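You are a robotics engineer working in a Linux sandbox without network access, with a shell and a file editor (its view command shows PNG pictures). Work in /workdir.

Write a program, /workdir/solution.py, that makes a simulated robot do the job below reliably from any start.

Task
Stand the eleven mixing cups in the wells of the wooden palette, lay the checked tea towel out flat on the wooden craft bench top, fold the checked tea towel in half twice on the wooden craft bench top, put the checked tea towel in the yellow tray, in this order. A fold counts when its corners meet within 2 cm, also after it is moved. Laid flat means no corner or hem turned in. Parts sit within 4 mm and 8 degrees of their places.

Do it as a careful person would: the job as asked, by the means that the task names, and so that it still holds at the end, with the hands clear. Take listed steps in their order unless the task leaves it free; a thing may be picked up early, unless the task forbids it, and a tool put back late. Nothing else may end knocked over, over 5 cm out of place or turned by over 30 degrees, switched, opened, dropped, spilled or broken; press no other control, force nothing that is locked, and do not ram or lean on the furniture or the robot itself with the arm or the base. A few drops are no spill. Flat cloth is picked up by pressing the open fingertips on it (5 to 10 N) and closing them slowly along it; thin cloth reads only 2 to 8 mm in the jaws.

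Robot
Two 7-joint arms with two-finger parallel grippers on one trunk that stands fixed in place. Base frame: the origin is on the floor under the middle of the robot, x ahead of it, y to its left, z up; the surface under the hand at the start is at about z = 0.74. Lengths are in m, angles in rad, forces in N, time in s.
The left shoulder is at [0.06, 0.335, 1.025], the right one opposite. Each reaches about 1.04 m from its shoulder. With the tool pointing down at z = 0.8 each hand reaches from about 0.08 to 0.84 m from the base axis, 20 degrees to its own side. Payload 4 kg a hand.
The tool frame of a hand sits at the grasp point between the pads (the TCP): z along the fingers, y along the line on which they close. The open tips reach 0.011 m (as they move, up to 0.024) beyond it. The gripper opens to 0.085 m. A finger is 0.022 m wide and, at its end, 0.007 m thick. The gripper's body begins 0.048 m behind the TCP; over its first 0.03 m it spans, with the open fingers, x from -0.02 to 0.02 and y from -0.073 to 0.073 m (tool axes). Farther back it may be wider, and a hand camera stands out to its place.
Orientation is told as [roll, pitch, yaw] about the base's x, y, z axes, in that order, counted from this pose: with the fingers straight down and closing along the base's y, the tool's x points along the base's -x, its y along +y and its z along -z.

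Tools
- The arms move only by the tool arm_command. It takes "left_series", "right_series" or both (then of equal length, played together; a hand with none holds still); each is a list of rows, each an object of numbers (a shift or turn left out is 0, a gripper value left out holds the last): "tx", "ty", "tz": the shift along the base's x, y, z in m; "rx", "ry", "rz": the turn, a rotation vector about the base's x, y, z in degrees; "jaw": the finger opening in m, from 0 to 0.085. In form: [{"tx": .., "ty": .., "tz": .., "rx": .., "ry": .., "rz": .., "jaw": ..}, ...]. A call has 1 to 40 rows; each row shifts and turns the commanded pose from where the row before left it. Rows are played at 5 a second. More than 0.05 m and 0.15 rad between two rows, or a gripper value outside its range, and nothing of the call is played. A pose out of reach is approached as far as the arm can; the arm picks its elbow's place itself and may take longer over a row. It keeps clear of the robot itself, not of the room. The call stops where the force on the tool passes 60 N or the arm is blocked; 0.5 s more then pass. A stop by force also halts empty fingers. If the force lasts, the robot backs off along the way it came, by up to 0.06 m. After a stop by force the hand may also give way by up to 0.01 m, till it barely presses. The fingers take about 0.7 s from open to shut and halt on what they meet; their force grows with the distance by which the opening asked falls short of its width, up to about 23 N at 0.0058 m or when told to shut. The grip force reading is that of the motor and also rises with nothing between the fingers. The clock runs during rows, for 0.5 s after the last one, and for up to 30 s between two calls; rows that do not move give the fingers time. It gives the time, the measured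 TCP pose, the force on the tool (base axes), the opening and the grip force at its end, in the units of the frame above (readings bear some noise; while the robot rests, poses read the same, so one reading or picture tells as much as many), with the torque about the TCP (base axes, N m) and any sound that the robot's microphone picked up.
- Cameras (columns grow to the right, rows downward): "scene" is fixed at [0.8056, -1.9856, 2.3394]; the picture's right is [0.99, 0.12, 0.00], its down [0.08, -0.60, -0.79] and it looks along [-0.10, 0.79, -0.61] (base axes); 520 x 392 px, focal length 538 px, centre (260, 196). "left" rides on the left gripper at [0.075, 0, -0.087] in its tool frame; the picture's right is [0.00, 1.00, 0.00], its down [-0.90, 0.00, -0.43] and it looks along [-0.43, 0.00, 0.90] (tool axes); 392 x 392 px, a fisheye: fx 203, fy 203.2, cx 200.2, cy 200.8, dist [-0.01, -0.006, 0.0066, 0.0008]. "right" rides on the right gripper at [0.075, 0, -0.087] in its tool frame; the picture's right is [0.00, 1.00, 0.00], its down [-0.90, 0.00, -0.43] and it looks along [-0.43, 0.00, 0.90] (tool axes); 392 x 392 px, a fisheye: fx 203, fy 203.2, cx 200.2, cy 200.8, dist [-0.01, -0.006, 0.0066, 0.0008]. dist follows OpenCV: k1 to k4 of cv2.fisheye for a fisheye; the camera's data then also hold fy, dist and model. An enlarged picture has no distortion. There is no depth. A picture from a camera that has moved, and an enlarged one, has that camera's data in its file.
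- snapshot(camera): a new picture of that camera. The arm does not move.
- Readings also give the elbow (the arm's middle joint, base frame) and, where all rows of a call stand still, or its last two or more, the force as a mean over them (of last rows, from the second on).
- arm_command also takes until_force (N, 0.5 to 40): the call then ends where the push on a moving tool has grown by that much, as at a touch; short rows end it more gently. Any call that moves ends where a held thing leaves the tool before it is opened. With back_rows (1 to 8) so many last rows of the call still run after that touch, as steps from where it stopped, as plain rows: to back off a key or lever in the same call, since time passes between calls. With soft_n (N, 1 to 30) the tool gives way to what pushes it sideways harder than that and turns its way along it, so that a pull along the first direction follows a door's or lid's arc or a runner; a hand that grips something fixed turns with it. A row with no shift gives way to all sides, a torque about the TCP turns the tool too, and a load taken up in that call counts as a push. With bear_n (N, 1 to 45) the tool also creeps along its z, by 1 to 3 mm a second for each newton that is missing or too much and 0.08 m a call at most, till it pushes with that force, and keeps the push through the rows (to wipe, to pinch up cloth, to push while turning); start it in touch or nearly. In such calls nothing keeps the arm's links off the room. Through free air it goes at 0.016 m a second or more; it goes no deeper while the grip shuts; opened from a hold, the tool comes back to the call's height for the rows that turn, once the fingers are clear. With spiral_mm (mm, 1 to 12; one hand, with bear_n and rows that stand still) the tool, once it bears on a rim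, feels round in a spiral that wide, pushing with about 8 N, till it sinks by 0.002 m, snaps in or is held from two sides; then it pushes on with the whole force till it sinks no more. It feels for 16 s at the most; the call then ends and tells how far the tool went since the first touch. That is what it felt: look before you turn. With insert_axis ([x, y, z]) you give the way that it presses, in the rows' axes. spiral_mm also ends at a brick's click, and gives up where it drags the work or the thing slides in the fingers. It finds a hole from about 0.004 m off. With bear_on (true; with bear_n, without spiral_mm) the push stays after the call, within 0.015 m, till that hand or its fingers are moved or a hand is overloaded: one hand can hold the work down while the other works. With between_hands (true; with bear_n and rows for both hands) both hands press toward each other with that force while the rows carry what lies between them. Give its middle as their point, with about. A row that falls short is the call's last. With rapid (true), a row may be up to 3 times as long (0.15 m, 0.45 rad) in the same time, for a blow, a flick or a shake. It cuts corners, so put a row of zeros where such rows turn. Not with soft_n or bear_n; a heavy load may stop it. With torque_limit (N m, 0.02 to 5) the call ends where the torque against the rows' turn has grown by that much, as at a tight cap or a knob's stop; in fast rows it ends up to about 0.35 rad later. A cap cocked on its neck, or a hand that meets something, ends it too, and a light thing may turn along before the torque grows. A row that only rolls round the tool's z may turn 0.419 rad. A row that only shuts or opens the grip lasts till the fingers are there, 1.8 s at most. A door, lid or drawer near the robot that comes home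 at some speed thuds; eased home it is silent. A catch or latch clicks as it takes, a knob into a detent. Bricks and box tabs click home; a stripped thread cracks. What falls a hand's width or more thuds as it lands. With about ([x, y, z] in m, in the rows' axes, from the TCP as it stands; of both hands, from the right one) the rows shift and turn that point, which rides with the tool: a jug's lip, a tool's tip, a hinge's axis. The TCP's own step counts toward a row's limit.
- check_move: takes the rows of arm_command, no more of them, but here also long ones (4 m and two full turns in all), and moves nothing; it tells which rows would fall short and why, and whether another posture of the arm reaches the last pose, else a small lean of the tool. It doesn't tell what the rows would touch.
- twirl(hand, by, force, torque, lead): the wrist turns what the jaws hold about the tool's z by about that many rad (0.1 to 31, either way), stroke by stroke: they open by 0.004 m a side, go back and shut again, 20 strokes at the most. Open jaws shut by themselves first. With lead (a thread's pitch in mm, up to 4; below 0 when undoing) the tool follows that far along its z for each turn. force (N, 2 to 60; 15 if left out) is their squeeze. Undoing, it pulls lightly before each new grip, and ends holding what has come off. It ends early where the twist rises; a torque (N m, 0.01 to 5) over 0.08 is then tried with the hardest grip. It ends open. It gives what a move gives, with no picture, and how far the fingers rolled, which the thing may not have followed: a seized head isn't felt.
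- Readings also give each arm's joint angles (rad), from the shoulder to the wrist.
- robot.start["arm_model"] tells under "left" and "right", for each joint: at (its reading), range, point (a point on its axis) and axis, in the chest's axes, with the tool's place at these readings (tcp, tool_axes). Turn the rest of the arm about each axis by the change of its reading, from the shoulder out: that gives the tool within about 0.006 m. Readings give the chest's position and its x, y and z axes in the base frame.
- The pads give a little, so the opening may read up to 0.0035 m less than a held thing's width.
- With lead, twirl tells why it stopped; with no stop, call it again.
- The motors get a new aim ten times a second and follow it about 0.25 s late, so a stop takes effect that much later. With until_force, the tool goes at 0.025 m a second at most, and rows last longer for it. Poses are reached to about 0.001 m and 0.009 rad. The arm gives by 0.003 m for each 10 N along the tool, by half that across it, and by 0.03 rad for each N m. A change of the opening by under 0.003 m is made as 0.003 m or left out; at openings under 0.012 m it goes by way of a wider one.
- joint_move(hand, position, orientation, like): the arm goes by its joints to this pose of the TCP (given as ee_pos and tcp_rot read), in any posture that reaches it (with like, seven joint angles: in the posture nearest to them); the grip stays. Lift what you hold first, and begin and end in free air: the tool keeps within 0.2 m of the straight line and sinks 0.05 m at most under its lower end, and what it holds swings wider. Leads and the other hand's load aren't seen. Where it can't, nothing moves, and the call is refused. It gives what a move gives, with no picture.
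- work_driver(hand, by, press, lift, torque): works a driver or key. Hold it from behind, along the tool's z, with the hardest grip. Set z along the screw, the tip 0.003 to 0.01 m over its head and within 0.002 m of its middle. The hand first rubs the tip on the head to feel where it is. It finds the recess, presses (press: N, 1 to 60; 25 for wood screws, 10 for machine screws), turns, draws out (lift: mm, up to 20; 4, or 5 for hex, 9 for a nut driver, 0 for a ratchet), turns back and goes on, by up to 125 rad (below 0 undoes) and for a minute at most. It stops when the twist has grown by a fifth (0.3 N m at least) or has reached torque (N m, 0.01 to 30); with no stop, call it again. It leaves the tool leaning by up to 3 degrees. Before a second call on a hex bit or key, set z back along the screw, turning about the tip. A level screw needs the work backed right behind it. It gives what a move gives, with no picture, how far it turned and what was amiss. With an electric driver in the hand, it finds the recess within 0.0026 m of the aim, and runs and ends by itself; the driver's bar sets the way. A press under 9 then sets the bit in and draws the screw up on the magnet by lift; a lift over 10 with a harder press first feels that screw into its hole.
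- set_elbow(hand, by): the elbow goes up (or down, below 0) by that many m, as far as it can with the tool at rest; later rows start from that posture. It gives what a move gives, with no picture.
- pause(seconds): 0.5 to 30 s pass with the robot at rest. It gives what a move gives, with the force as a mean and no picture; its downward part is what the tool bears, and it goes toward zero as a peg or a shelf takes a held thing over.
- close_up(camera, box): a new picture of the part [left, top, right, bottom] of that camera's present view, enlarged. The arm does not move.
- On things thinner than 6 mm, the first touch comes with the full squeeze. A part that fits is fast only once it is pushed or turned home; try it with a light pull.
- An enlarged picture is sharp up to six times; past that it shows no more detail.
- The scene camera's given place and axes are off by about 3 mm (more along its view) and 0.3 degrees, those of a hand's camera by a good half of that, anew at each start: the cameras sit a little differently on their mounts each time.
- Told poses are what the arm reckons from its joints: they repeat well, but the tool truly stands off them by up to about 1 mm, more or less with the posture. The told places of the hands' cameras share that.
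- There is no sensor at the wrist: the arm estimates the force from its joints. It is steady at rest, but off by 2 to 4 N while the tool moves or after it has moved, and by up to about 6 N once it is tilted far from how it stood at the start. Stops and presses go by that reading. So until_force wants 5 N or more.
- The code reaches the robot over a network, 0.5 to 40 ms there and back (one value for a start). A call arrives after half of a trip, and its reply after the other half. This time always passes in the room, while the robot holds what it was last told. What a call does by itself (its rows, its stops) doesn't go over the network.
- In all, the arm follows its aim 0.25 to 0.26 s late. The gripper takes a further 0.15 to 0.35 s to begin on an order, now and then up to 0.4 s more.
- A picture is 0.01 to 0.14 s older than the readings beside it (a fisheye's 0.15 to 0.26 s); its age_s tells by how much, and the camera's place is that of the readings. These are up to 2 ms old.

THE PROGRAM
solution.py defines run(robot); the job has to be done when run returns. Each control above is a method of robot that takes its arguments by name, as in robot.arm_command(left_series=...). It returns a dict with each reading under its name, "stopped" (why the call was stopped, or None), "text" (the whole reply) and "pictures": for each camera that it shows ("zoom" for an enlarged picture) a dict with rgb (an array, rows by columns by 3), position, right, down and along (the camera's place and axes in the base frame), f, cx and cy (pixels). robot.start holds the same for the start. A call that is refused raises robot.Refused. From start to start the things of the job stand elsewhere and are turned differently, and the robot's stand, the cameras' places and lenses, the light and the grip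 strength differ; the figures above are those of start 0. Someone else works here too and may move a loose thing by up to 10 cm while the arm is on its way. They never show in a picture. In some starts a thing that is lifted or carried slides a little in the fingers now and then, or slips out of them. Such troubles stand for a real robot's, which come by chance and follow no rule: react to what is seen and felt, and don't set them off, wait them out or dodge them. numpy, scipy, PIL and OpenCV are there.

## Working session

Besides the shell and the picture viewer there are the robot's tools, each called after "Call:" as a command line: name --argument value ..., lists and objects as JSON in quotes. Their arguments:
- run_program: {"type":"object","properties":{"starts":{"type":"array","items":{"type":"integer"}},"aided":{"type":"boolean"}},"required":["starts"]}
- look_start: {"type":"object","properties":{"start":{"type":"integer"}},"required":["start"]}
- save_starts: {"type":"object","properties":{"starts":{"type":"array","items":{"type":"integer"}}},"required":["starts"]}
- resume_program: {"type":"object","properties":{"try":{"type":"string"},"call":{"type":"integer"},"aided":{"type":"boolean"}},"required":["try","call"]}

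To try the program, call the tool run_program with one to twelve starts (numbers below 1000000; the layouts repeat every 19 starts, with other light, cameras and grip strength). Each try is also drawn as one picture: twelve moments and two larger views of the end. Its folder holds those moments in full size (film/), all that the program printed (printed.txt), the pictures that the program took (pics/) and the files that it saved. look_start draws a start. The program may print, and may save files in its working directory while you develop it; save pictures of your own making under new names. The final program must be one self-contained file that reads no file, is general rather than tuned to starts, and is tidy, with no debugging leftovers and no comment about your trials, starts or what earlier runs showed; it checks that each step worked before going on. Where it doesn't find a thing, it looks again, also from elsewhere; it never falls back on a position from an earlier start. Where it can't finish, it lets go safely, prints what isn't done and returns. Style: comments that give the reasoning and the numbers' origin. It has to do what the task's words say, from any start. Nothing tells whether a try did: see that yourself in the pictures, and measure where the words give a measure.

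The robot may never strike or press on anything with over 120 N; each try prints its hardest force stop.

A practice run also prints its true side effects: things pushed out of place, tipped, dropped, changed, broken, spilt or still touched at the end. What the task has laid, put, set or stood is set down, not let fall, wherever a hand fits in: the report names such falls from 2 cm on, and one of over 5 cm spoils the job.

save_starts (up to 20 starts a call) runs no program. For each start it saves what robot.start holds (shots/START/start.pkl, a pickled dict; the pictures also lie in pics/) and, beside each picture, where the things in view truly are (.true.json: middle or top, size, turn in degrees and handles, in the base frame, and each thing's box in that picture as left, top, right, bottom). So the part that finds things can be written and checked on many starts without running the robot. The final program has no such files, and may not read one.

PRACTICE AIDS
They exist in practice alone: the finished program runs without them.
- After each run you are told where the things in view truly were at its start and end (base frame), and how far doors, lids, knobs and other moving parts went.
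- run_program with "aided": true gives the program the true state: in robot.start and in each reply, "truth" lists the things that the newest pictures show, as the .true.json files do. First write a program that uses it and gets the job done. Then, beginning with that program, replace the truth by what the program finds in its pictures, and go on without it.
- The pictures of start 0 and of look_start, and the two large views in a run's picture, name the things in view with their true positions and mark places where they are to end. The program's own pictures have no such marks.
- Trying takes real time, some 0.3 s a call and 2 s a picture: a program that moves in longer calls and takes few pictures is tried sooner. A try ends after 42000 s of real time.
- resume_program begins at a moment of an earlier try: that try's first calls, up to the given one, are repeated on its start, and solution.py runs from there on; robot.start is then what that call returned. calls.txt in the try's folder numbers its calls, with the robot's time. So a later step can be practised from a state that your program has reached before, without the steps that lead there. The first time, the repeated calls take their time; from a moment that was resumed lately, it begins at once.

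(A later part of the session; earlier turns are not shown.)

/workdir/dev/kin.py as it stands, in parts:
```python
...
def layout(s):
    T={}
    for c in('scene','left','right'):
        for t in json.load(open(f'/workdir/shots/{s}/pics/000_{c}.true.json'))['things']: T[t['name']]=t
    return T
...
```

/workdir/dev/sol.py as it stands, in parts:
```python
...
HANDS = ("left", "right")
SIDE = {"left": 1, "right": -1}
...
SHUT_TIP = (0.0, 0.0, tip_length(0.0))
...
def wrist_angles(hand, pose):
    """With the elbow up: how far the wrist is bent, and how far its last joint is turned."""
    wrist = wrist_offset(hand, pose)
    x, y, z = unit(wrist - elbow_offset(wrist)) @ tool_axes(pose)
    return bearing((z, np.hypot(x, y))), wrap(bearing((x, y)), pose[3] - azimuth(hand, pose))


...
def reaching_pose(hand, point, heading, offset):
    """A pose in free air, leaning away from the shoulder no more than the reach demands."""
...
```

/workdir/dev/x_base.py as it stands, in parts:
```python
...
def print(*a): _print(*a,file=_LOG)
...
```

```bash
cd /workdir && cat dev/t_gap.py dev/packets.py dev/e4.py dev/build.py dev/ed.py dev/brief.py
```

```text
import sys; sys.path.insert(0,'/workdir/dev')
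from sol import *
import pickle
def edge_on_cloth(view,stripes,size):
    side=view.box.leftward[0]; axes=np.array([direction(bearing(side)-90),side])
    xy=(view.xy[view.cloth]-view.centre)@axes.T+np.array(size)/2
    edge=(view.edge-view.centre)@axes.T+np.array(size)/2
    waves=view.stripes[view.cloth][:,None]*np.exp(2j*np.pi*(xy-np.array(stripes)*STRIPE/2)/CHECK)
    places=np.array(list(itertools.product(*[np.linspace(0.04,s-0.04,round(s/CHECK)) for s in size])))
    ph=np.array([waves[np.abs(xy-p).max(axis=1)<CHECK/2].sum(axis=0) for p in places])
    mean=ph.sum(axis=0); sh=(np.angle(mean)+np.angle(ph/mean))*CHECK/2/np.pi
    fit=np.linalg.lstsq(at_height(places,1),places-sh,rcond=None)[0]
    res=np.abs(at_height(places,1)@fit-places+sh).max()
    return at_height(edge,1)@fit,res,lambda p:at_height((p-view.centre)@axes.T+np.array(size)/2,1)@fit
for o in pickle.load(open('/tmp/packets.pkl','rb')):
    if int(o['name'][:3])<19 or o['kind']!=sys.argv[1]: continue
    v=TowelView(*o['args']); size=PACKET_SIZE if o['kind']=='packet' else (TOWEL_LENGTH/2,TOWEL_WIDTH)
    C=o['C']; CL=[(1,1),(-1,1),(-1,-1),(1,-1)]
    TOP={'81':2,'570':2,'574':1,'578':3,'609':2,'612':0,'614':1,'616':1,'617':3,'624':0,'633':1}
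    key=o['name'][4:].split(':')[0]
    R=[edge_on_cloth(v,c,size) for c in CL]
    k=min(range(4),key=lambda k:np.linalg.norm(R[k][2](C[k,:2]))+1*(C[:,2].max()-C[k,2]))
    e,res,f=R[k]; u,w=e.T*1000
    pu=u[w<40].min(); pv=w[u<40].min()
    m=(w>size[1]*750)&(u>15)&(u<150); s2,i2=np.polyfit(u[m],w[m],1)
    m=(u>150)&(w>15)&(w<size[1]*1000-30); s1,i1=np.polyfit(w[m],u[m],1)
    order=[k,k^1,k^2 ,k^3]
    print(f"{o['name']:12}{'T' if o['tray'] else ' '} g{o['gap']*1000:3.0f} k{k} res{res*1000:3.0f} out({pu:4.0f},{pv:4.0f}) all({u.min():4.0f},{w.min():4.0f}) f2({-s2*293:4.0f},{2*i2-293:4.0f}) f1({2*i1-390:4.0f},{-s1*390:4.0f})",(f(C[order,:2])*1000).round().astype(int).tolist())
# collect folded views with truth -> /tmp/packets.pkl, and draw them
import sys; sys.path.insert(0,'/workdir/dev')
from sol import *
import pickle,glob
out=[]; seen=set()
for f in sorted(glob.glob('/workdir/runs/0*/d*_towel.pkl')):
    if int(f.split('/')[-2][:3])<12: continue
    d=pickle.load(open(f,'rb')); t=[t for t in d['truth'] if 'tea' in t['name']]
    if not t or t[0]['top_z']>0.785: continue
    C=np.array(t[0]['own_corners']); D=np.sort(np.linalg.norm(C[:,None]-C,axis=-1)[np.triu_indices(4,1)])
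    kind='packet' if D[5]<0.08 else 'strip' if D[1]<0.05 and 0.25<D[2]<0.32 else None
    if not kind or C.tobytes() in seen: continue
    seen.add(C.tobytes()); tray=C[:,2].min()>0.7435
    z=CLOTH_Z+LAYER if kind=='strip' else TRAY_FLOOR_Z+4*LAYER if tray else CLOTH_Z+3*LAYER
    out.append(dict(name=f.split('/')[-2].replace('_start','/')+':'+f.split('/')[-1][1:4],kind=kind,tray=tray,C=C,gap=D[5] if kind=='packet' else D[1],args=([dict(p,cast=p.get('cast',(0,0))) for p in d['pictures']],d['low'],d['high'],d['edge_x'],z)))
pickle.dump(out,open('/tmp/packets.pkl','wb'))
ims=[]
for o in out:
    if o['kind']!='packet' or int(o['name'][:3])<int(sys.argv[1]): continue
    v=TowelView(*o['args']); im=np.zeros((270,230,3),np.uint8); a=v.rgb[:270,:230,::-1]; im[:a.shape[0],:a.shape[1]]=a
    for c in o['C']: cv2.circle(im,tuple(int(x) for x in ((c[:2]-v.low)*1000)[::-1]),2,(255,0,0),1)
    body=np.sqrt(12*np.linalg.eigvalsh(np.cov(v.xy[v.cloth].T)))-sorted(PACKET_SIZE); box=np.sort(v.box.size)-sorted(PACKET_SIZE)
    cv2.putText(im,f"{o['name']}{'T'*int(o['tray'])} g{o['gap']*1000:.0f}",(60,12),0,0.45,(0,255,0),1)
    cv2.putText(im,f"{(body*1000).round()} {(box*1000).round()}",(10,262),0,0.45,(0,255,0),1); ims.append(im)
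ims+=[ims[0]*0]*(-len(ims)%8)
cv2.imwrite('/workdir/view/m.jpg',np.vstack([np.hstack(ims[i:i+8]) for i in range(0,len(ims),8)])); print(len(out),len(ims))
EDGE=0.297
def experiment(job):
    hands=job.hands; eyes=job.eyes; arms=eyes.arms
    C=np.array(true_thing('tea towel')['own_corners'])[:,:2]; a=unit(C[2]-C[1]); m=C.mean(0)
    grips=[Grip.on_hem('left',C[1]+0.035*a,a,m,0.04,0.049),Grip.on_hem('right',C[2]-0.035*a,-a,m,0.04,0.049)]
    log('can',hands.can_pinch(grips))
    hands.track=-0.12; span=0.217
    hands.pinch(grips); hands.hang(1,span); log_towel('hang')
    for st in ((0.265,0.39),(0.265,0.30),(0.33,0.30),(0.38,0.31),(0.44,0.31),(0.52,0.29)):
        arms.move(hands.side_by_side(span,st),step=0.01); eyes.snapshot('right'); log_towel('edge'); scene_shot(arms,corner3(),0.06)
    arms.move(hands.side_by_side(span,(0.72,0.025),(0.75,0.009)),step=0.03); hands.let_go(HANDS)
    hands.look()
import sys,glob
parts=[open(f).read().strip('\n') for f in sorted(glob.glob('/workdir/src/p*.py'))]
s='\n\n\n'.join(parts)+'\n'
if sys.argv[1:]==['final']:
    s=''.join(l for l in s.splitlines(True) if not l.rstrip().endswith('# DEV'))
else:
    open('/workdir/dev/sol.py','w').write(s+open('/workdir/dev/hooks.py').read().replace("open('log.txt','a',buffering=1)","__import__('sys').stdout"))
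    s+=open('/workdir/dev/hooks.py').read()+''.join(open(f).read() for f in sys.argv[1:])
compile(s,'solution.py','exec')
open('/workdir/solution.py','w').write(s)
def sub(f,*pairs):
    import glob
    f=glob.glob('/workdir/src/'+f+'*')[0] if not f.startswith('dev') else '/workdir/'+f; s=open(f).read()
    for a,b in zip(pairs[::2],pairs[1::2]):
        if isinstance(a,tuple):
            assert s.count(a[0])==1,(f,a[0],s.count(a[0])); i=s.index(a[0]); j=s.index(a[1],i+1) if a[1] else len(s); s=s[:i]+b+s[j:]
        else:
            assert s.count(a)==1,(f,a,s.count(a)); s=s.replace(a,b)
    open(f,'w').write(s)
import sys,re,glob
for d in sorted(glob.glob(f'/workdir/runs/{sys.argv[1]}_*'),key=lambda d:int(re.findall(r'start(\d+)',d)[0])):
    out=[]
    for l in open(d+'/log.txt'):
        m=re.match(r'\[(\d+) (\d+)s (\d+)r\] +(.*)',l)
        if not m: continue
        c,t,r,x=m.groups()
        if x.startswith('=='): out.append(f"|{c} "+re.sub(r' Rectangle.*','',x[3:]))
        elif x.startswith('pinched'): out.append('p'+'/'.join(f'{float(w)*1000:.1f}' for w in re.findall(r'\]\), ([\d.e-]+), array',x)))
        elif x.startswith('stretched'): out.append('s'+x.split()[1][:5])
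        elif x.startswith('TROUBLE'): out.append(f'!!{c} '+re.sub(r'stopped in |; the commanded.*|the | hand','',x[8:])[:int(sys.argv[2]) if sys.argv[2:] else 60])
        elif x.startswith(('FLAT','END','DONE','RESULT')): out.append(x[:90])
    print(d.split('start')[1],' '.join(out),f'[{t}s {r}r]')
```

```bash
cd /workdir && (ls -la /tmp/packets.pkl || python3 dev/packets.py 19) && python3 dev/t_gap.py packet && python3 dev/t_gap.py strip && cat src/p3*.py | sed -n 1,139p
```

```text
-rw-r--r-- 1 agent agent 154597316 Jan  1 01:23 /tmp/packets.pkl
019/81:009    g 12 k3 res  1 out(   1,  -9) all(  -4,  -9) f2(  -3,  -3) f1(   5,   6) [[3, 1], [5, -8], [5, -7], [3, 1]]
019/81:013  T g 40 k3 res  5 out(   0, -24) all(  -9, -24) f2( -21, -47) f1(  13,  35) [[-2, 12], [6, -24], [5, -24], [4, -27]]
019/81:014  T g 38 k3 res  5 out(   0, -24) all(  -8, -24) f2( -21, -47) f1(  12,  34) [[-2, 11], [6, -24], [5, -23], [4, -26]]
022/81:006    g 33 k3 res  3 out(  -3, -12) all(  -5, -15) f2( -23, -14) f1(   7,  30) [[3, 5], [1, -10], [3, 25], [2, 28]]
025/81:006  T g 16 k3 res  1 out(   1, -14) all(  -6, -14) f2( -29, -33) f1(   4,  16) [[2, 1], [3, -14], [6, -14], [4, -13]]
025/81:007  T g 16 k3 res  1 out(   1, -13) all(  -6, -13) f2( -26, -30) f1(   4,  17) [[1, 1], [3, -13], [5, -14], [3, -13]]
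026/570:095   g 16 k3 res  1 out(  -7,  -5) all(  -7,  -5) f2(   5,   5) f1(  -9,  -8) [[1, 1], [-7, -5], [-3, -2], [-6, 11]]
026/570:100 T g 14 k3 res  2 out(  -6,  -1) all(  -6,  -1) f2(  -0,   2) f1(  -8, -10) [[2, 1], [-6, 0], [-3, 12], [-4, 14]]
026/570:101 T g 14 k3 res  2 out(  -6,  -2) all(  -6,  -2) f2(  -2,   1) f1(  -8,  -9) [[3, 1], [-5, 0], [-2, 11], [-3, 13]]
026/574:064   g 62 k1 res  1 out(  -3, -21) all(  -5, -29) f2( -20, -16) f1(  36,  69) [[2, 1], [-6, 8], [51, -17], [-4, 9]]
026/574:069 T g 58 k1 res  1 out(  -2, -24) all(  -2, -24) f2( -21, -19) f1(  30,  64) [[3, 1], [-4, 8], [37, -25], [-5, 16]]
026/574:070 T g 58 k1 res  1 out(  -2, -24) all(  -2, -25) f2( -23, -20) f1(  31,  64) [[2, 1], [-5, 8], [37, -25], [-5, 16]]
026/578:060   g 65 k3 res  2 out(  -9, -13) all( -30, -13) f2(  -7,   5) f1(  10,  18) [[-3, -4], [-6, -15], [6, 7], [-36, 43]]
027/609:018   g 44 k3 res  0 out(  -1, -28) all(  -3, -28) f2(  -3,   2) f1(   7,  10) [[5, 0], [16, -31], [7, 0], [3, 10]]
027/612:016   g 26 k1 res  1 out( -13,   1) all( -13,  -4) f2(  21,  10) f1(  -6, -10) [[4, -1], [1, 0], [-6, 6], [-14, 17]]
027/612:021 T g 26 k1 res  1 out(  -9,   2) all(  -9,  -1) f2(  18,  10) f1(  -2,  13) [[4, 2], [-1, 6], [-6, 11], [-12, 22]]
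027/612:022 T g 26 k1 res  1 out(  -9,   1) all(  -9,  -1) f2(  20,  11) f1(  -2,  12) [[3, 2], [-2, 6], [-7, 11], [-12, 22]]
027/614:015   g 10 k3 res  1 out(  -2,   1) all(  -3,  -3) f2(  -6,   0) f1(  -4,   1) [[0, 4], [-4, 6], [2, 7], [-4, 13]]
027/614:020 T g 15 k3 res  1 out(  -1,   1) all(  -2,  -1) f2(  -0,   3) f1(  -5,   5) [[0, -1], [-5, 8], [-1, 11], [-6, 13]]
027/614:021 T g 15 k3 res  1 out(  -1,   1) all(  -2,  -1) f2(  -2,   2) f1(  -5,   4) [[1, -1], [-5, 8], [-2, 11], [-6, 12]]
027/616:020   g 24 k3 res  1 out(  -8, -10) all(  -8, -10) f2(  -8,  -0) f1(   7,  -1) [[10, 1], [-12, -11], [11, -3], [7, 4]]
027/617:021   g 30 k1 res  1 out(  -3, -15) all(  -4, -15) f2(  -0,  -0) f1(   3,  -5) [[-1, 6], [2, 4], [26, -1], [-2, 9]]
027/624:019   g 43 k0 res  1 out(  -6,  -9) all(  -6, -11) f2(  11,   9) f1(   8,  19) [[7, 4], [11, 2], [1, -7], [10, 35]]
027/624:024 T g 35 k0 res  1 out( -10, -14) all( -10, -18) f2(  27,  11) f1(   9,  30) [[3, 4], [7, -6], [-9, -11], [-15, 20]]
027/624:025 T g 35 k0 res  1 out( -11, -14) all( -11, -18) f2(  26,  10) f1(   8,  28) [[2, 4], [8, -6], [-9, -10], [-15, 20]]
027/624:026 T g 35 k0 res  1 out( -11, -14) all( -11, -18) f2(  27,  10) f1(   7,  24) [[1, 5], [7, -6], [-10, -10], [-16, 21]]
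027/633:020   g 13 k3 res  1 out(  -2,   0) all(  -4,  -2) f2(   0,   5) f1(   0,   6) [[1, 1], [0, -1], [3, 3], [0, 11]]
027/633:025 T g 17 k3 res  1 out(  -1,  -2) all(  -3,  -2) f2(   0,   3) f1(  -1,   6) [[-2, 4], [-2, -2], [0, 5], [-4, 15]]
027/633:026 T g 17 k3 res  1 out(  -1,  -2) all(  -3,  -2) f2(   0,   3) f1(  -1,   5) [[-2, 4], [-2, -3], [0, 5], [-4, 14]]
019/81:005    g 10 k3 res  1 out(   1,  -3) all(  -2,  -3) f2(  -1, 290) f1(   3,   2) [[4, 5], [5, -3], [1, 290], [2, 293]]
026/570:091   g  5 k3 res  1 out(  -2,  -2) all(  -2,  -5) f2(  -4, 290) f1(   2,  -0) [[1, 2], [-2, -2], [1, 293], [1, 291]]
026/574:060   g  7 k1 res  1 out(   2,   1) all(  -1,   1) f2(   0, 293) f1(  -0,   2) [[4, 1], [2, 1], [1, 289], [1, 292]]
026/578:056   g  5 k3 res  1 out(  -1,  -0) all(  -2,  -5) f2(  -7, 287) f1(   5,   4) [[-1, 3], [-3, -2], [0, 291], [-2, 289]]
027/609:012   g  5 k3 res  1 out(   0,  -1) all(  -2,  -3) f2(  -7, 287) f1(   1,   2) [[6, 0], [2, -2], [2, 289], [2, 288]]
027/612:010   g  4 k1 res  1 out(  -1,   0) all(  -1,  -1) f2(   2, 295) f1(   0,   2) [[5, -1], [2, 1], [1, 289], [0, 291]]
027/614:009   g 11 k3 res  2 out(  -0, -12) all(  -1, -12) f2(   4, 294) f1(   3,   1) [[1, -2], [3, -13], [-2, 287], [-3, 295]]
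027/616:014   g 15 k3 res  1 out(   2,  -5) all(  -2,  -5) f2(  -2, 292) f1(   3,   3) [[11, 3], [0, -7], [1, 288], [0, 289]]
027/617:015   g  7 k1 res  1 out(  -1,   0) all(  -1,  -2) f2(  -2, 292) f1(   3,   1) [[0, 2], [4, 4], [6, 295], [-1, 293]]
027/619:011   g  4 k3 res  1 out(  -1,  -1) all(  -2,  -3) f2(  -3, 290) f1(   2,   1) [[1, 1], [-1, -2], [3, 290], [3, 287]]
027/619:017   g  5 k3 res  4 out(  -1,  -6) all(  -5,  -8) f2(  -7, 297) f1(  -1,  -0) [[1, -3], [-1, -6], [3, 294], [4, 289]]
027/624:013   g 23 k0 res  1 out(   2,   0) all(  -2,  -2) f2(  20, 321) f1(   3,   0) [[7, 7], [10, 12], [7, 308], [9, 288]]
027/626:016   g 20 k3 res  1 out(   3, -10) all(  -1, -10) f2(  -1, 290) f1(   2,  -1) [[5, -3], [21, -14], [4, 282], [4, 291]]
027/626:022   g 20 k3 res  2 out(   2, -11) all(  -2, -12) f2(   6, 293) f1(   4,   0) [[4, -3], [19, -16], [6, 282], [5, 292]]
027/633:014   g  4 k3 res  1 out(  -1,  -1) all(  -2,  -1) f2(  -0, 292) f1(   0,  -2) [[3, 0], [3, -4], [5, 288], [3, 289]]
# ----------------------------------------------------------------------------------------
# The bench, the green board and the tray. Their sizes are measured, their places are not
# known beforehand.
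# ----------------------------------------------------------------------------------------

BOARD_SIZE, BOARD_Z = (0.35, 0.27), BENCH_Z + 0.011
TRAY_SIZE, TRAY_FLOOR_Z, TRAY_RIM_Z = (0.27, 0.22), BENCH_Z + 0.004, BENCH_Z + 0.024
TRAY_YELLOWNESS = 0.55  # the tray's is above 0.65, the woods' below 0.45 even in the shade


@dataclass
class Rectangle:
    centre: np.ndarray
    angle: float  # of the long side
    size: tuple

    @classmethod
    def around(cls, points):
        centre, size, angle = cv2.minAreaRect(np.asarray(points, np.float32) * 1000)
        if size[0] < size[1]:
            size, angle = size[::-1], angle + 90
        return cls(np.array(centre) / 1000, wrap(angle, period=180), tuple(np.array(size) / 1000))

    @property
    def axes(self):
        return np.array([direction(self.angle), direction(self.angle + 90)])

    @property
    def corners(self):
        signs = np.array([[-1, -1], [1, -1], [1, 1], [-1, 1]])
        return self.centre + (signs * self.size / 2) @ self.axes

    @property
    def leftward(self):
        """Its axis that is nearest to the base's y, and its length along that."""
        side = np.argmax(np.abs(self.axes[:, 1]))
        return self.axes[side] * np.sign(self.axes[side, 1]), self.size[side]

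    def outside(self, xy):
        """How far points lie beyond the sides; negative inside."""
        local = (np.asarray(xy)[..., :2] - self.centre) @ self.axes.T
        return np.max(np.abs(local) - np.array(self.size) / 2, axis=-1)


def board_mask(view):
    """The board has a redness of -0.23, and everything else on the bench none or more."""
    green = opened(view.seen & (view.redness < -0.12) & (view.yellowness > 0.0), 1)
    return largest_part(closed(green, 0.02 / view.cell))


def tray_mask(view):
    yellow = view.seen & (view.yellowness > TRAY_YELLOWNESS) & (view.redness < 0.4)
    return ndimage.binary_fill_holes(largest_part(opened(yellow, 2)))


def find_rectangle(eyes, hand, name, mask_of, size, z, near=None):
    """Find a coloured rectangle of known size: look, move over what shows of it and look
    again until it shows whole. Where nothing shows, the hand searches its side of the bench."""
    side = SIDE[hand]
    search = [(0.48, 0.33 * side), (0.48, 0.05 * side), (0.62, 0.33 * side), (0.40, 0.45 * side)]
    spot = search.pop(0) if near is None else near
    for _ in range(8):
        eyes.arms.move({hand: viewing_pose(hand, spot, 0.43)}, jaw=JAW_MAX, rapid=True)
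        view = TopView([eyes.snapshot(hand)], np.subtract(spot, (0.3, 0.45)),
                       np.add(spot, (0.3, 0.45)), z, 0.0015)
        mask = mask_of(view)
        if view.area(mask) > 0.1 * size[0] * size[1]:
            found = Rectangle.around(view.outline(mask))
            log(name, found)  # DEV
            whole = np.abs(np.subtract(found.size, size)).max() < 0.02
            if whole and np.linalg.norm(found.centre - spot) < 0.06:
                return Rectangle(found.centre, found.angle, size), view
            if np.linalg.norm(found.centre - spot) > 0.01:
                spot = found.centre
                continue
        if not search:
            break
        spot = search.pop(0)
    raise Trouble(f"the {name} was not found")


def find_board(eyes, near=None):
    return find_rectangle(eyes, "right", "green board", board_mask, BOARD_SIZE, BOARD_Z, near)


def find_tray(eyes, near=None):
    return find_rectangle(eyes, "left", "yellow tray", tray_mask, TRAY_SIZE, TRAY_RIM_Z, near)


def near_edge(view):
    """The least x of the bench top in a view; the floor before it is grey."""
    wood = view.seen & (view.yellowness > WOOD_COLOUR[1] / 2) & (view.redness > 0.03)
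    xy = view.at_level(view.xy[opened(wood, 0.006 / view.cell)], BENCH_Z)
    return np.percentile(xy[:, 0], 0.5)


def follow_tray(eyes, tray):
    """Where the tray is now, from as much of it as the left hand sees from where it stands:
    somebody may have moved it while the arm was on its way."""
    view = TopView([eyes.snapshot("left")], tray.centre - 0.3, tray.centre + 0.3, TRAY_RIM_Z, 0.003)
    uncovered = view.seen & (view.yellowness > WOOD_COLOUR[1] - 0.05)
    xy, yellow = view.xy[uncovered], view.yellowness[uncovered] > TRAY_YELLOWNESS
    before = np.array([*tray.centre, tray.angle])

    def agreement(fit):
        inside = np.clip(0.5 - Rectangle(fit[:2], fit[2], TRAY_SIZE).outside(xy) / 0.01, 0, 1)
        # What the picture does not decide stays as it was.
        return -np.abs(inside - yellow).sum() - np.abs(fit - before) @ [1000, 1000, 2]

    fit = climb(agreement, before, [0.03, 0.03, 5])
    log('follow tray', fit - before)  # DEV
    return Rectangle(fit[:2], fit[2], TRAY_SIZE) if np.linalg.norm(fit[:2] - tray.centre) > 0.012 else tray


def wall_grip(tray):
    """The pose that holds the tray by the middle of its right-hand wall, which is 3 mm thick."""
    leftward, breadth = tray.leftward
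    wall = tray.centre - (breadth / 2 - 0.002) * leftward
    return tool_pose(at_height(wall, TRAY_FLOOR_Z + 0.009), bearing(leftward) - 90, offset=SHUT_TIP)


def slide_tray(eyes, tray, goal):
    """Slide the tray on to the rectangle `goal`, and return where it is then seen."""
    arms = eyes.arms
    for _ in range(5):
        grip = wall_grip(tray)
        if np.linalg.norm(tray.centre - goal.centre) < 0.012 and abs(grip - wall_grip(goal))[3] < 4:
            return tray
        arms.move({"left": shifted(grip, z=0.07)}, jaw=0.024, rapid=True)
        if follow_tray(eyes, tray) is tray:
            arms.move({"left": shifted(grip, z=0.02)})
            if arms.move({"left": grip}, until_force=10):
                arms.set_jaws(["left"], 0, 0, 0)
                if 0.001 < arms.opening("left") < 0.006:
                    arms.move({"left": wall_grip(goal)}, step=0.02)
                arms.set_jaws(["left"], 0.02)
        arms.shift(["left"], z=0.07)
        tray, _ = find_tray(eyes, goal.centre)
    raise Trouble("the tray did not slide to where it should")
```

```bash
cd /workdir && cat dev/kin.py | head -60; cat dev/t_ridge.py; cat dev/mock.py; cat runs/035_start610/log.txt | cut -c1-200 | tail -30
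```

```text
import pickle,numpy as np,json
from scipy.spatial.transform import Rotation as Rot
from scipy.optimize import least_squares
D=pickle.load(open('/workdir/shots/0/start.pkl','rb')); AM=D['arm_model']; CH=np.array(D['chest position'])
def fk(h,q,pts=False):
    m=AM[h]; R=np.eye(3); t=np.zeros(3); P=[]
    for a,p,d in zip(np.array(m['axis']),np.array(m['point']),np.array(q)-m['at']):
        P.append(R@p+t+CH)
        r=Rot.from_rotvec(a*d).as_matrix(); t=t+R@(p-r@p); R=R@r
    o=(R@m['tcp']+t+CH,R@np.array(m['tool_axes']).T)
    return o+(np.array(P),) if pts else o
def Rh(head,tilt=0,toward=0):
    a=np.radians(toward)
    return (Rot.from_rotvec([tilt*np.sin(a),-tilt*np.cos(a),0],degrees=True)*Rot.from_euler('z',head,degrees=True)).as_matrix()@np.diag([1.,-1,-1])
def ik(h,p,R,like):
    rg=np.array(AM[h]['range'])
    def f(q):
        a,b=fk(h,q); return np.r_[a-p,0.3*Rot.from_matrix(b@R.T).as_rotvec(),0.002*(q-like)]
    s=least_squares(f,like,bounds=(rg[:,0],rg[:,1])); return s.x,np.linalg.norm(s.fun[:6])
def layout(s):
    T={}
    for c in('scene','left','right'):
        for t in json.load(open(f'/workdir/shots/{s}/pics/000_{c}.true.json'))['things']: T[t['name']]=t
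    return T
if __name__=='__main__':
    import cv2
    from mont import mont
    for h,s in(('left',1),('right',-1)):
        for p in([0.42,0.3*s,1.0],[0.45,0.335*s,1.0],[0.5,0,1.25],[0.4,0,1.25],[0.2,0.33*s,0.78],[0.22,0.0,0.78]):
            q,e=ik(h,p,Rh(0),np.array([0,0.3,0,1.6,0,1.2,0])); print(h,p,q.round(2),round(e,4))
    print(fk('right',[0]*7,True))
    ims=[]
    for s in range(19):
        T=layout(s); im=np.zeros((300,420,3),np.uint8)
        def px(p): return (int(210-p[1]*280-30),int(300-(p[0]-0.1)*280))
        def rect(c,sz,yaw,col):
            a=np.radians(yaw); R=np.array([[np.cos(a),-np.sin(a)],[np.sin(a),np.cos(a)]])
            C=np.array([c[:2]+R@(np.array(sz[:2])*k/2) for k in([1,1],[1,-1],[-1,-1],[-1,1])])
            cv2.fillPoly(im,[np.array([px(p) for p in C])],col); return C
        b=np.array(T['cup board']['centre'])
        rect(b+[0.185,0.325,0],[1.39,0.79],-90,(120,170,200)); B=rect(b,[0.27,0.35],-90,(60,100,40)); Y=rect(np.array(T['towel tray']['top']),[0.22,0.27],T['towel tray']['yaw'],(0,200,240))
        for k,c in enumerate(T['checked tea towel']['own_corners']): cv2.circle(im,px(c),3,(0,0,255),-1)
        for sg in(1,-1): cv2.circle(im,px([0.06,0.335*sg]),int(0.735*280),(255,0,0),1)
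        ims.append(im); print(s,'edge',round(b[0]-0.21,3),'gap',B[:,1].max().round(3),Y[:,1].min().round(3),(Y[:,1].min()-B[:,1].max()).round(3))
    mont(ims,'/workdir/view/m.jpg',5,240,list(range(19)))
import sys,os; sys.path.insert(0,'/workdir/dev'); os.chdir('/tmp')
from sol import *; import sol
print(wrist_angles('right',tool_pose([0.45,-0.2,0.95],0)),wrist_angles('right',tool_pose([0.45,-0.2,0.95],90)))
class H(ClothHands):
    def __init__(s,lane): s.lane=lane
    def can_pinch(s,g,o=None): return True
    def plan_ridge(s,*a):
        R=ClothHands.plan_ridge(s,*a); P=R.paths([(R.middle,0,0,0)]+a[3]); A=np.array([[wrist_angles(h,p) for p in P[h]] for h in HANDS])
        raise Trouble(' '.join(f"{g.hand[0]}{g.point[0]:.2f}/{g.heading:.0f}/{g.lean}" for g in R.grips)+f" b{A[...,0].min():.0f} t{abs(A[...,1]).max():.0f}")
class V:
    def __init__(s,c,a,size):
        s.box=Rectangle(np.array(c),a,size); s.centre=s.box.centre
        s.outer_corners=[Corner(p,None,None,0) for p in sorted(s.box.corners,key=lambda p:bearing(p-s.box.centre))]
    def hem_middle(s,a,b): return (a.point+b.point)/2
L,W=TOWEL_LENGTH,TOWEL_WIDTH
for ex in(0.2,0.35):
  for ry in(-0.345,-0.29,-0.24,-0.195):
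    lane=Lane(ex,ry,None); h=H(lane); x=max(ex+0.02,0.35)+L/4+0.003; ye=max(ry+0.21,-0.08)+0.033; lane.tray=Rectangle(np.array([x,ye+0.2]),0,TRAY_SIZE); out=[]
    for f,v in((fold_once,V(lane.place(W),90,(L,W))),(fold_once,V(lane.place(L),0,(L,W))),(fold_again,V([x,max(ry+0.035+W/2,-0.04)],90,(W,L/2))),(put_in_tray,V([x,ye-W/4],0,(L/2,W/2)))):
        try: f(h,v)
        except Trouble as t: out.append(str(t))
    print(ex,ry,' | '.join(out))
# smoke test: python3 dev/mock.py START [flat|heap]  (runs /workdir/solution.py on a crude kinematic mock)
import sys,os,pickle,numpy as np,cv2,shutil
from scipy.spatial.transform import Rotation as Rot
sys.path[:0]=['/workdir','/workdir/dev']; import kin,json
S=int(sys.argv[1]); MODE=sys.argv[2] if len(sys.argv)>2 else 'heap'
d=f'/tmp/mock_start{S}'; shutil.rmtree(d,ignore_errors=True); os.makedirs(d); os.chdir(d)
import solution as so
T=kin.layout(S%19); B=np.array(T['cup board']['centre'][:2]); R0=np.diag([-1.,1,-1])
class Robot:
    class Refused(Exception): pass
    def __init__(s):
        s.start=pickle.load(open(f'/workdir/shots/{S%19}/start.pkl','rb')); s.t=0; s.lays=0
        s.p={h:np.array(s.start[h+'_ee_pos']) for h in so.HANDS}; s.R={h:R0.copy() for h in so.HANDS}; s.w={h:0.085 for h in so.HANDS}; s.held={h:None for h in so.HANDS}
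        s.tray=so.Rectangle(np.array(T['towel tray']['top'][:2]),T['towel tray']['yaw']+90,(0.27,0.22))
        s.cups=[dict(t,centre=np.array(t['centre'])) for t in json.load(open(f'/workdir/shots/{S%19}/pics/000_scene.true.json'))['things'] if 'mixing' in t['name']]
        s.stage=0
    def towel(s):
        m=np.array([max(B[0]-0.16,0.38)+0.1434,B[1]+0.39]); L,W=0.3904,0.2928; q=np.array([max(B[0]-0.19,0.35)+L/4,max(B[1]+0.316,-0.04)])
        return [so.Rectangle(m-[0,0.15],40,(0.16,0.13)),so.Rectangle(m,40,(0.25,0.2)),so.Rectangle(m,0,(L,W)),so.Rectangle(m,92,(L,W)),so.Rectangle(q,92,(W,L/2)),so.Rectangle(q-[0,0.03],2,(L/2,W/2)),so.Rectangle(s.tray.centre,s.tray.angle,(L/2,W/2))][min(s.stage,6)]
    def truth(s): return [dict(c,centre=c['centre'].tolist()) for c in s.cups]+[dict(name='wooden palette',centre=[B[0]+0.09,B[1],0.758],yaw=-90),dict(name='tea towel',own_corners=so.at_height(s.towel().corners,0.741).round(3).tolist(),lies_open=1,top_z=0.74)]
    def read(s):
        r=dict(t=s.t,stopped=None,text='',pictures={})
        for h in so.HANDS: r.update({h+'_ee_pos':s.p[h].tolist(),h+'_tcp_rot':Rot.from_matrix(s.R[h]@R0.T).as_euler('xyz').tolist(),h+'_gripper_width':s.w[h],h+'_wrist_force':[0,0,0],h+'_joint angles':[0]*7,h+'_elbow':(so.SHOULDER[h]+so.elbow_offset(s.p[h]-0.31*s.R[h][:,2]-so.SHOULDER[h])).tolist()})
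        return r
    def pause(s,seconds): assert 0.5<=seconds<=30; s.t+=seconds; return s.read()
    def check_move(s,**k): json.dumps(k); return dict(stopped=None)
    def joint_move(s,hand,position,orientation,like=None): s.p[hand]=np.array(position); s.R[hand]=Rot.from_euler('xyz',orientation).as_matrix()@R0; s.t+=7; return s.read()
    def arm_command(s,**k):
        json.dumps(k); m=3 if k.get('rapid') else 1; n={len(v) for q,v in k.items() if 'series' in q}; assert len(n)==1 and 1<=max(n)<=40; s.t+=0.5+0.2*max(n); rel=False
        for h in so.HANDS:
            for r in k.get(h+'_series',[]):
                dp=np.array([r.get(q,0) for q in('tx','ty','tz')]); dr=np.radians([r.get(q,0) for q in('rx','ry','rz')])
                assert np.linalg.norm(dp)<=0.05*m and np.linalg.norm(dr)<=0.15*m,r
                s.p[h]=s.p[h]+dp; s.R[h]=Rot.from_rotvec(dr).as_matrix()@s.R[h]; g=s.p[h]+s.R[h][:,2]*0.016
                if s.held[h]=='tray': s.tray.angle+=np.degrees(dr[2]); s.tray.centre=g[:2]+0.108*s.tray.leftward[0]
                elif isinstance(s.held[h],dict): s.held[h]['centre']=g-[0,0,0.005]
                if 'jaw' in r:
                    assert 0<=r['jaw']<=0.085
                    c=min(s.cups,key=lambda c:np.linalg.norm(c['centre']-g))
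                    if s.held[h] is None:
                        s.w[h]=r['jaw']
                        if r['jaw']<0.033 and np.linalg.norm(c['centre']-g)<0.012: s.held[h]=c; s.w[h]=0.033
                        elif r['jaw']<0.002 and g[2]<0.77: s.held[h]='tray' if abs(s.tray.outside(g))<0.01 else 'cloth'; s.w[h]=0.003
                    elif r['jaw']>s.w[h]:
                        if isinstance(s.held[h],dict): s.held[h]['tilt']=0
                        s.stage=max(s.stage,3*(MODE=='flat' and s.held[h]=='tray')); rel|=s.held[h]=='cloth'; s.held[h]=None; s.w[h]=r['jaw']
        s.stage+=rel
        return s.read()
    def render(s,h,xy,**cam):
        A=s.R[h]@np.array([[0,1,0],[-0.903,0,-0.43],[-0.43,0,0.903]]).T; e=s.p[h]+s.R[h]@[0.075,0,-0.087]; D=xy@A.T
        at=lambda z: e[:2]+D[...,:2]*((z-e[2])/np.minimum(D[...,2],-1e-6))[...,None]
        im=np.zeros(D.shape)+[60,58,62]; P=at(0.74); im[(P[...,0]>B[0]-0.21)&(P[...,1]<B[1]+1.02)]=[190,170,140]
        im[so.Rectangle(B,0,(0.35,0.27)).outside(at(0.751))<0]=[70,92,84]; im[s.tray.outside(at(0.764))<0]=[200,160,30]
        tw=s.towel(); P=at(0.742); U=(P-tw.corners[0])@tw.axes.T; m=tw.outside(P)<0; im[m]=np.array([[185,180,170],[175,144,136],[140,60,57]])[((U%0.0488)<0.0145).sum(-1)][m]
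        pal=so.Rectangle(B+[0.09,0],90,(0.21,0.148)); P=at(0.765); im[pal.outside(P)<0]=[205,170,130]
        for w in so.well_centres(pal): im[np.linalg.norm(P-w,axis=-1)<0.017]=[150,120,88]
        for c in s.cups:
            for hh in np.linspace(0,0.026,9): im[np.linalg.norm(at(c['centre'][2]-0.013+hh)-c['centre'][:2],axis=-1)<0.015+hh/13]=[120,125,118]
            if c['centre'][2]+0.03<e[2]: r=np.linalg.norm(at(c['centre'][2]+0.013)-c['centre'][:2],axis=-1); im[r<0.017]=[205,200,192]; im[r<0.0147]=[140,136,130]
        im=cv2.GaussianBlur(im,(0,0),0.7)+np.random.normal(0,1,im.shape)
        return dict(cam,rgb=np.uint8(im),position=e,right=A[:,0],down=A[:,1],along=A[:,2])
    def snapshot(s,camera):
        u,v=np.meshgrid((np.arange(392)-200)/203,(np.arange(392)-200)/203); r=np.hypot(u,v)+1e-9
        return dict(stopped=None,truth=s.truth(),pictures={camera:s.render(camera,np.dstack([u/r*np.sin(r),v/r*np.sin(r),np.cos(r)]),f=203,fy=203,cx=200,cy=200,dist=[0,0,0,0],model='fisheye')})
    def close_up(s,camera,box):
        camera=camera.replace('scene','left'); json.dumps(box); q=(np.array([[box[i],box[j]] for i in(0,2) for j in(1,3)])-200)/203; r=np.linalg.norm(q,axis=1)[:,None]; q=q/r*np.tan(np.minimum(r,1.2))
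        f=392/np.ptp(q,axis=0).max(); cx,cy=196-f*(q.max(0)+q.min(0))/2; u,v=np.meshgrid((np.arange(392)-cx)/f,(np.arange(392)-cy)/f)
        return dict(stopped=None,truth=s.truth(),pictures={'zoom':s.render(camera,np.dstack([u,v,u*0+1]),f=f,cx=cx,cy=cy)})
r=Robot(); so.run(r); print('mock time',r.t); os.system(f'cut -c1-170 log.txt | tail -n {os.environ.get("N",25)}')
[3 0s 2r] can True
[6 261s 66r] pinched [('left', array([0.4208, 0.058 ]), 0.0075, array([-1.2,  2.8,  9.6]), 0.7655), ('right', array([0.6428, 0.0641]), 0.0052, array([-0.8,  1.9,  8.2]), 0.7653)]
[7 263s 91r]   lifted [0.0023, 0.0023]
[8 268s 153r]   TRUE hang [[0.349, 0.039, 0.805], [0.335, 0.009, 1.109], [0.332, -0.262, 1.122], [0.343, -0.234, 0.79]] 0.09 1.146
[11 271s 186r]   TRUE edge [[0.251, 0.043, 0.804], [0.285, 0.01, 1.109], [0.283, -0.262, 1.122], [0.267, -0.234, 0.788]] 0.08 1.146
[16 276s 243r]   TRUE edge [[0.263, 0.043, 0.714], [0.285, 0.009, 1.019], [0.283, -0.262, 1.032], [0.273, -0.234, 0.698]] 0.07 1.057
[20 279s 276r]   TRUE edge [[0.286, 0.044, 0.717], [0.35, 0.009, 1.02], [0.347, -0.263, 1.032], [0.297, -0.235, 0.7]] 0.15 1.057
[24 282s 314r]   TRUE edge [[0.292, 0.044, 0.739], [0.4, 0.01, 1.03], [0.397, -0.263, 1.042], [0.291, -0.236, 0.722]] 0.28 1.068
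[28 285s 344r]   TRUE edge [[0.366, 0.045, 0.741], [0.46, 0.01, 1.03], [0.457, -0.262, 1.042], [0.354, -0.243, 0.741]] 0.24 1.068
[32 288s 393r]   TRUE edge [[0.423, 0.044, 0.741], [0.54, 0.01, 1.01], [0.537, -0.263, 1.023], [0.404, -0.24, 0.741]] 0.31 1.048
[43 299s 484r] look [([0.409, -0.234], 1, 0.09), ([0.437, 0.055], 2, 0.14), ([0.772, -0.268], 1, 0.18)] hems [5.5, 7.0, 6.0, 7.0, 7.0, 6.0]
[43 299s 484r]   TRUE  [[0.439, 0.053, 0.748], [0.803, -0.016, 0.741], [0.766, -0.251, 0.741], [0.411, -0.232, 0.741]] 0.9 0.767
```

```bash
cd /workdir && cat src/p2*.py
```

```text
# ----------------------------------------------------------------------------------------
# Cameras and top views
# ----------------------------------------------------------------------------------------

WOOD_COLOUR = np.array([0.10, 0.18])  # the bench's redness and yellowness, if grey has none


def camera_coordinates(picture, points):
    offset = np.asarray(points, float) - picture["position"]
    return offset @ picture["right"], offset @ picture["down"], offset @ picture["along"]


def project(picture, points):
    """Pixel (column, row) of points in the base frame."""
    x, y, z = camera_coordinates(picture, points)
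    if picture.get("model") == "fisheye":
        radius = np.hypot(x, y) + 1e-12
        angle = np.arctan2(radius, z)
        scale = angle * np.polyval([*picture["dist"][::-1], 1.0], angle ** 2) / radius
    else:
        scale = 1.0 / np.maximum(z, 1e-6)
    return np.stack([picture["cx"] + picture["f"] * x * scale,
                     picture["cy"] + picture.get("fy", picture["f"]) * y * scale], axis=-1)


def along_ray(eye, points, z):
    """Where the lines of sight to these points pass a height."""
    return eye + (points - eye) * (eye[2] - z) / (eye[2] - points[..., 2:])


def colours(rgb, cast, blur=0.8):
    """Redness log(R/G), yellowness log(G/B) and log brightness. Ratios are the same in sun
    and shade, and a camera's colour cast only adds a constant to them."""
    logs = np.log(cv2.GaussianBlur(rgb.astype(np.float32), (0, 0), blur) + 4.0)
    ratios = -np.diff(logs) - np.float32(cast)
    return ratios[..., 0], ratios[..., 1], logs.max(axis=-1)


def disc(radius):
    size = 2 * max(1, round(radius)) + 1
    return cv2.getStructuringElement(cv2.MORPH_ELLIPSE, (size, size))


def opened(mask, radius):
    return cv2.morphologyEx(mask.astype(np.uint8), cv2.MORPH_OPEN, disc(radius)) > 0


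def closed(mask, radius):
    return cv2.morphologyEx(mask.astype(np.uint8), cv2.MORPH_CLOSE, disc(radius)) > 0


def largest_part(mask, weight=None):
    """The connected part of a mask that is biggest, or that holds most of `weight`."""
    labels, count = ndimage.label(mask)
    sizes = ndimage.sum(mask if weight is None else weight, labels, range(1, count + 1))
    return labels == 1 + np.argmax(sizes) if count else mask


class TopView:
    """Hand camera pictures projected onto a level plane: rows run along x, columns along y.
    Where pictures overlap, the later one wins."""

    def __init__(self, pictures, low, high, z, cell):
        self.low, self.z, self.cell = np.asarray(low, float), z, cell
        self.eye = np.asarray(pictures[-1]["position"])
        axes = [np.arange(a, b, cell) for a, b in zip(low, high)]
        self.xy = np.stack(np.meshgrid(*axes, indexing="ij"), axis=-1)
        points = at_height(self.xy, z)
        self.rgb = np.zeros(points.shape, np.uint8)
        self.seen = np.zeros(points.shape[:2], bool)
        for picture in pictures:
            pixels = project(picture, points).astype(np.float32)
            x, y, along = camera_coordinates(picture, points)
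            # The hand's own fingers begin 7 degrees below the lens axis, and the fisheye's
            # image circle ends 59 degrees from it.
            good = (y < 0.12 * along) & (np.hypot(x, y) < 1.65 * along)
            good &= np.all((pixels >= 0) & (pixels <= picture["rgb"].shape[0] - 1), axis=-1)
            self.rgb[good] = cv2.remap(picture["rgb"], pixels, None, cv2.INTER_LINEAR)[good]
            self.seen |= good
        self.redness, self.yellowness, self.brightness = colours(self.rgb, pictures[-1]["cast"])

    def sample(self, layer, xy):
        """A layer's values at points of the plane."""
        index = np.moveaxis((np.asarray(xy) - self.low) / self.cell, -1, 0)
        return ndimage.map_coordinates(layer, index, output=float, order=1, mode="nearest")

    def outline(self, mask):
        """The longest outline in a mask, counter-clockwise, a point for each cell."""
        contours, _ = cv2.findContours(mask.astype(np.uint8), cv2.RETR_EXTERNAL,
                                       cv2.CHAIN_APPROX_NONE)
        return self.low + self.cell * max(contours, key=len)[:, 0, ::-1]

    def area(self, mask):
        return np.count_nonzero(mask) * self.cell ** 2

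    def at_level(self, xy, z):
        """Where something that shows at a point of this plane is, if its height is z."""
        return along_ray(self.eye, at_height(xy, self.z), z)[..., :2]


class Eyes:
    """The hand cameras."""

    def __init__(self, arms):
        self.arms = arms
        self.mount_error = {hand: np.zeros(3) for hand in HANDS}  # in the tool frame
        self.cast = {hand: np.zeros(2) for hand in HANDS}
        self.last = {}  # each camera's last snapshot, and the pose that it was taken at

    def balance(self, hand):
        """Find the colour cast, of up to 0.1, while the hand looks down on the bench: most of
        what is a little red and yellow there is the bench itself."""
        x, y = self.arms.pose(hand)[:2]
        view = TopView([self.snapshot(hand)], (x - 0.05, y - 0.4), (x + 0.4, y + 0.4), BENCH_Z, 0.004)
        warm = view.seen & (view.redness > 0) & (view.yellowness > 0.1) & (view.yellowness < 0.45)
        self.cast[hand] += np.median([view.redness[warm], view.yellowness[warm]], axis=1) - WOOD_COLOUR
        log('cast', hand, self.cast[hand])  # DEV

    def corrected(self, hand, picture):
        error = tool_axes(self.arms.pose(hand)) @ self.mount_error[hand]
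        return dict(picture, position=np.asarray(picture["position"]) - error, cast=self.cast[hand])

    def snapshot(self, hand):
        self.arms.settle()
        picture = self.corrected(hand, self.arms.call("snapshot", camera=hand)["pictures"][hand])
        self.last[hand] = picture, self.arms.pose(hand)
        return picture

    def close_up(self, hand, low, high, z):
        """An enlarged picture of a level rectangle. The camera rides on the tool, so any
        earlier snapshot tells where in the present view that lies."""
        self.arms.settle()
        (picture, then), now = self.last[hand], self.arms.pose(hand)
        corners = at_height(list(itertools.product(*zip(low, high))), z)
        in_tool = (corners - now[:3]) @ tool_axes(now)
        pixels = project(picture, then[:3] + in_tool @ tool_axes(then).T)
        size = picture["rgb"].shape[0]
        first = np.clip(pixels.min(axis=0), 0, size - 20)
        last = np.clip(pixels.max(axis=0), first + 20, size)
        reply = self.arms.call("close_up", camera=hand, box=[*first.tolist(), *last.tolist()])
        return self.corrected(hand, reply["pictures"]["zoom"])

    def tiles(self, hand, low, high, z, count=2):
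        """Close-ups that cover a level rectangle in count x count parts."""
        size = np.subtract(high, low) / count
        return [self.close_up(hand, low + size * tile, low + size * tile + size, z)
                for tile in itertools.product(range(count), repeat=2)]


def viewing_pose(hand, xy, height, heading=0.0):
    """The pose with the camera this high above a point of the bench. With the fingers down
    it sees 31 degrees to either side along the heading, and far more across it."""
    return reaching_pose(hand, at_height(xy, BENCH_Z + height), heading, CAMERA_IN_TOOL)


def resting_pose(hand, heading=0.0):
    """Out of the other hand's way and sight."""
    return tool_pose([0.42, 0.34 if hand == "left" else -0.42, 1.03], heading)
```

```bash
cd /workdir && cat > dev/t_edge.py <<'E'
import sys,os; sys.path.insert(0,'/workdir/dev'); os.chdir('/tmp')
from sol import *; import kin
for s in sorted(range(19),key=lambda s:kin.layout(s)['cup board']['centre'][0]):
    b=kin.layout(s)['cup board']['centre']; e=b[0]-0.21; ry=b[1]+0.135; track=ry+0.04+0.195; out=[]
    for span,depth in((0.217,0.39),(0.316,0.293)):
      for flip in (0,180):
        o=''
        for hgt in (0.39,depth-0.09):
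            P={}
            for h in HANDS:
                try:
                    p=reaching_pose(h,np.array([e-0.032,track+SIDE[h]*span/2,0.74+hgt]),(flip-90)*SIDE[h],SHUT_TIP); P[h]=p
                    o+=f'{np.linalg.norm(p[4:]):3.0f}/{abs(wrist_angles(h,p)[1]):3.0f}'
                except Trouble: o+='   --  '
        out.append(o)
    print(f'{s:2} {e:.2f} {ry:.2f}',' |'.join(out))
E
python3 dev/t_edge.py
```

```text
13 0.20 -0.29   0/ 21  0/ 33  0/ 21  0/ 33 |  0/159  0/147  0/159  0/147 |  0/ 24  0/ 43  0/ 24  0/ 43 |  0/156  0/137  0/156  0/137
16 0.20 -0.29   0/ 21  0/ 33  0/ 21  0/ 33 |  0/159  0/147  0/159  0/147 |  0/ 24  0/ 43  0/ 24  0/ 43 |  0/156  0/137  0/156  0/137
 9 0.25 -0.29   0/ 29  0/ 43  0/ 29  0/ 43 |  0/151  0/137  0/151  0/137 |  0/ 34  0/ 53  0/ 34  0/ 53 |  0/146  0/127  0/146  0/127
14 0.25 -0.29   0/ 29  0/ 43  0/ 29  0/ 43 |  0/151  0/137  0/151  0/137 |  0/ 34  0/ 53  0/ 34  0/ 53 |  0/146  0/127  0/146  0/127
17 0.25 -0.24   0/ 34  0/ 36  0/ 34  0/ 36 |  0/146  0/144  0/146  0/144 |  0/ 40  0/ 43  0/ 40  0/ 43 |  0/140  0/137  0/140  0/137
18 0.25 -0.24   0/ 34  0/ 36  0/ 34  0/ 36 |  0/146  0/144  0/146  0/144 |  0/ 40  0/ 43  0/ 40  0/ 43 |  0/140  0/137  0/140  0/137
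 2 0.30 -0.34   0/ 32  0/ 61  0/ 32  0/ 61 |  0/148  0/119  0/148  0/119 |  0/ 36  0/ 72  0/ 36  0/ 72 |  0/144  0/108  0/144  0/108
 5 0.30 -0.29   0/ 36  0/ 51  0/ 36  0/ 51 |  0/144  0/129  0/144  0/129 |  0/ 41  0/ 61  0/ 41  0/ 61 |  0/139  0/119  0/139  0/119
 7 0.30 -0.29   0/ 36  0/ 51  0/ 36  0/ 51 |  0/144  0/129  0/144  0/129 |  0/ 41  0/ 61  0/ 41  0/ 61 |  0/139  0/119  0/139  0/119
11 0.30 -0.34   0/ 32  0/ 61  0/ 32  0/ 61 |  0/148  0/119  0/148  0/119 |  0/ 36  0/ 72  0/ 36  0/ 72 |  0/144  0/108  0/144  0/108
12 0.30 -0.24   0/ 41  0/ 44  0/ 41  0/ 44 |  0/139  0/136  0/139  0/136 |  0/ 48  0/ 51  0/ 48  0/ 51 |  0/132  0/129  0/132  0/129
 0 0.35 -0.20   0/ 54  0/ 44  0/ 54  0/ 44 |  0/126  0/136  0/126  0/136 |  0/ 62  0/ 50  0/ 62  0/ 50 |  0/118  0/130  0/118  0/130
 1 0.35 -0.29   0/ 42  0/ 57  0/ 42  0/ 57 |  0/138  0/123  0/138  0/123 |  0/ 47  0/ 66  0/ 47  0/ 66 |  0/133  0/114  0/133  0/114
 3 0.35 -0.29   0/ 42  0/ 57  0/ 42  0/ 57 |  0/138  0/123  0/138  0/123 |  0/ 47  0/ 66  0/ 47  0/ 66 |  0/133  0/114  0/133  0/114
 4 0.35 -0.24   0/ 47  0/ 50  0/ 47  0/ 50 |  0/133  0/130  0/133  0/130 |  0/ 54  0/ 57  0/ 54  0/ 57 |  0/126  0/123  0/126  0/123
 6 0.35 -0.20   0/ 54  0/ 44  0/ 54  0/ 44 |  0/126  0/136  0/126  0/136 |  0/ 62  0/ 50  0/ 62  0/ 50 |  0/118  0/130  0/118  0/130
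 8 0.35 -0.34   0/ 37  0/ 66  0/ 37  0/ 66 |  0/143  0/114  0/143  0/114 |  0/ 42  0/ 75  0/ 42  0/ 75 |  0/138  0/105  0/138  0/105
10 0.35 -0.34   0/ 37  0/ 66  0/ 37  0/ 66 |  0/143  0/114  0/143  0/114 |  0/ 42  0/ 75  0/ 42  0/ 75 |  0/138  0/105  0/138  0/105
15 0.35 -0.34   0/ 37  0/ 66  0/ 37  0/ 66 |  0/143  0/114  0/143  0/114 |  0/ 42  0/ 75  0/ 42  0/ 75 |  0/138  0/105  0/138  0/105
```

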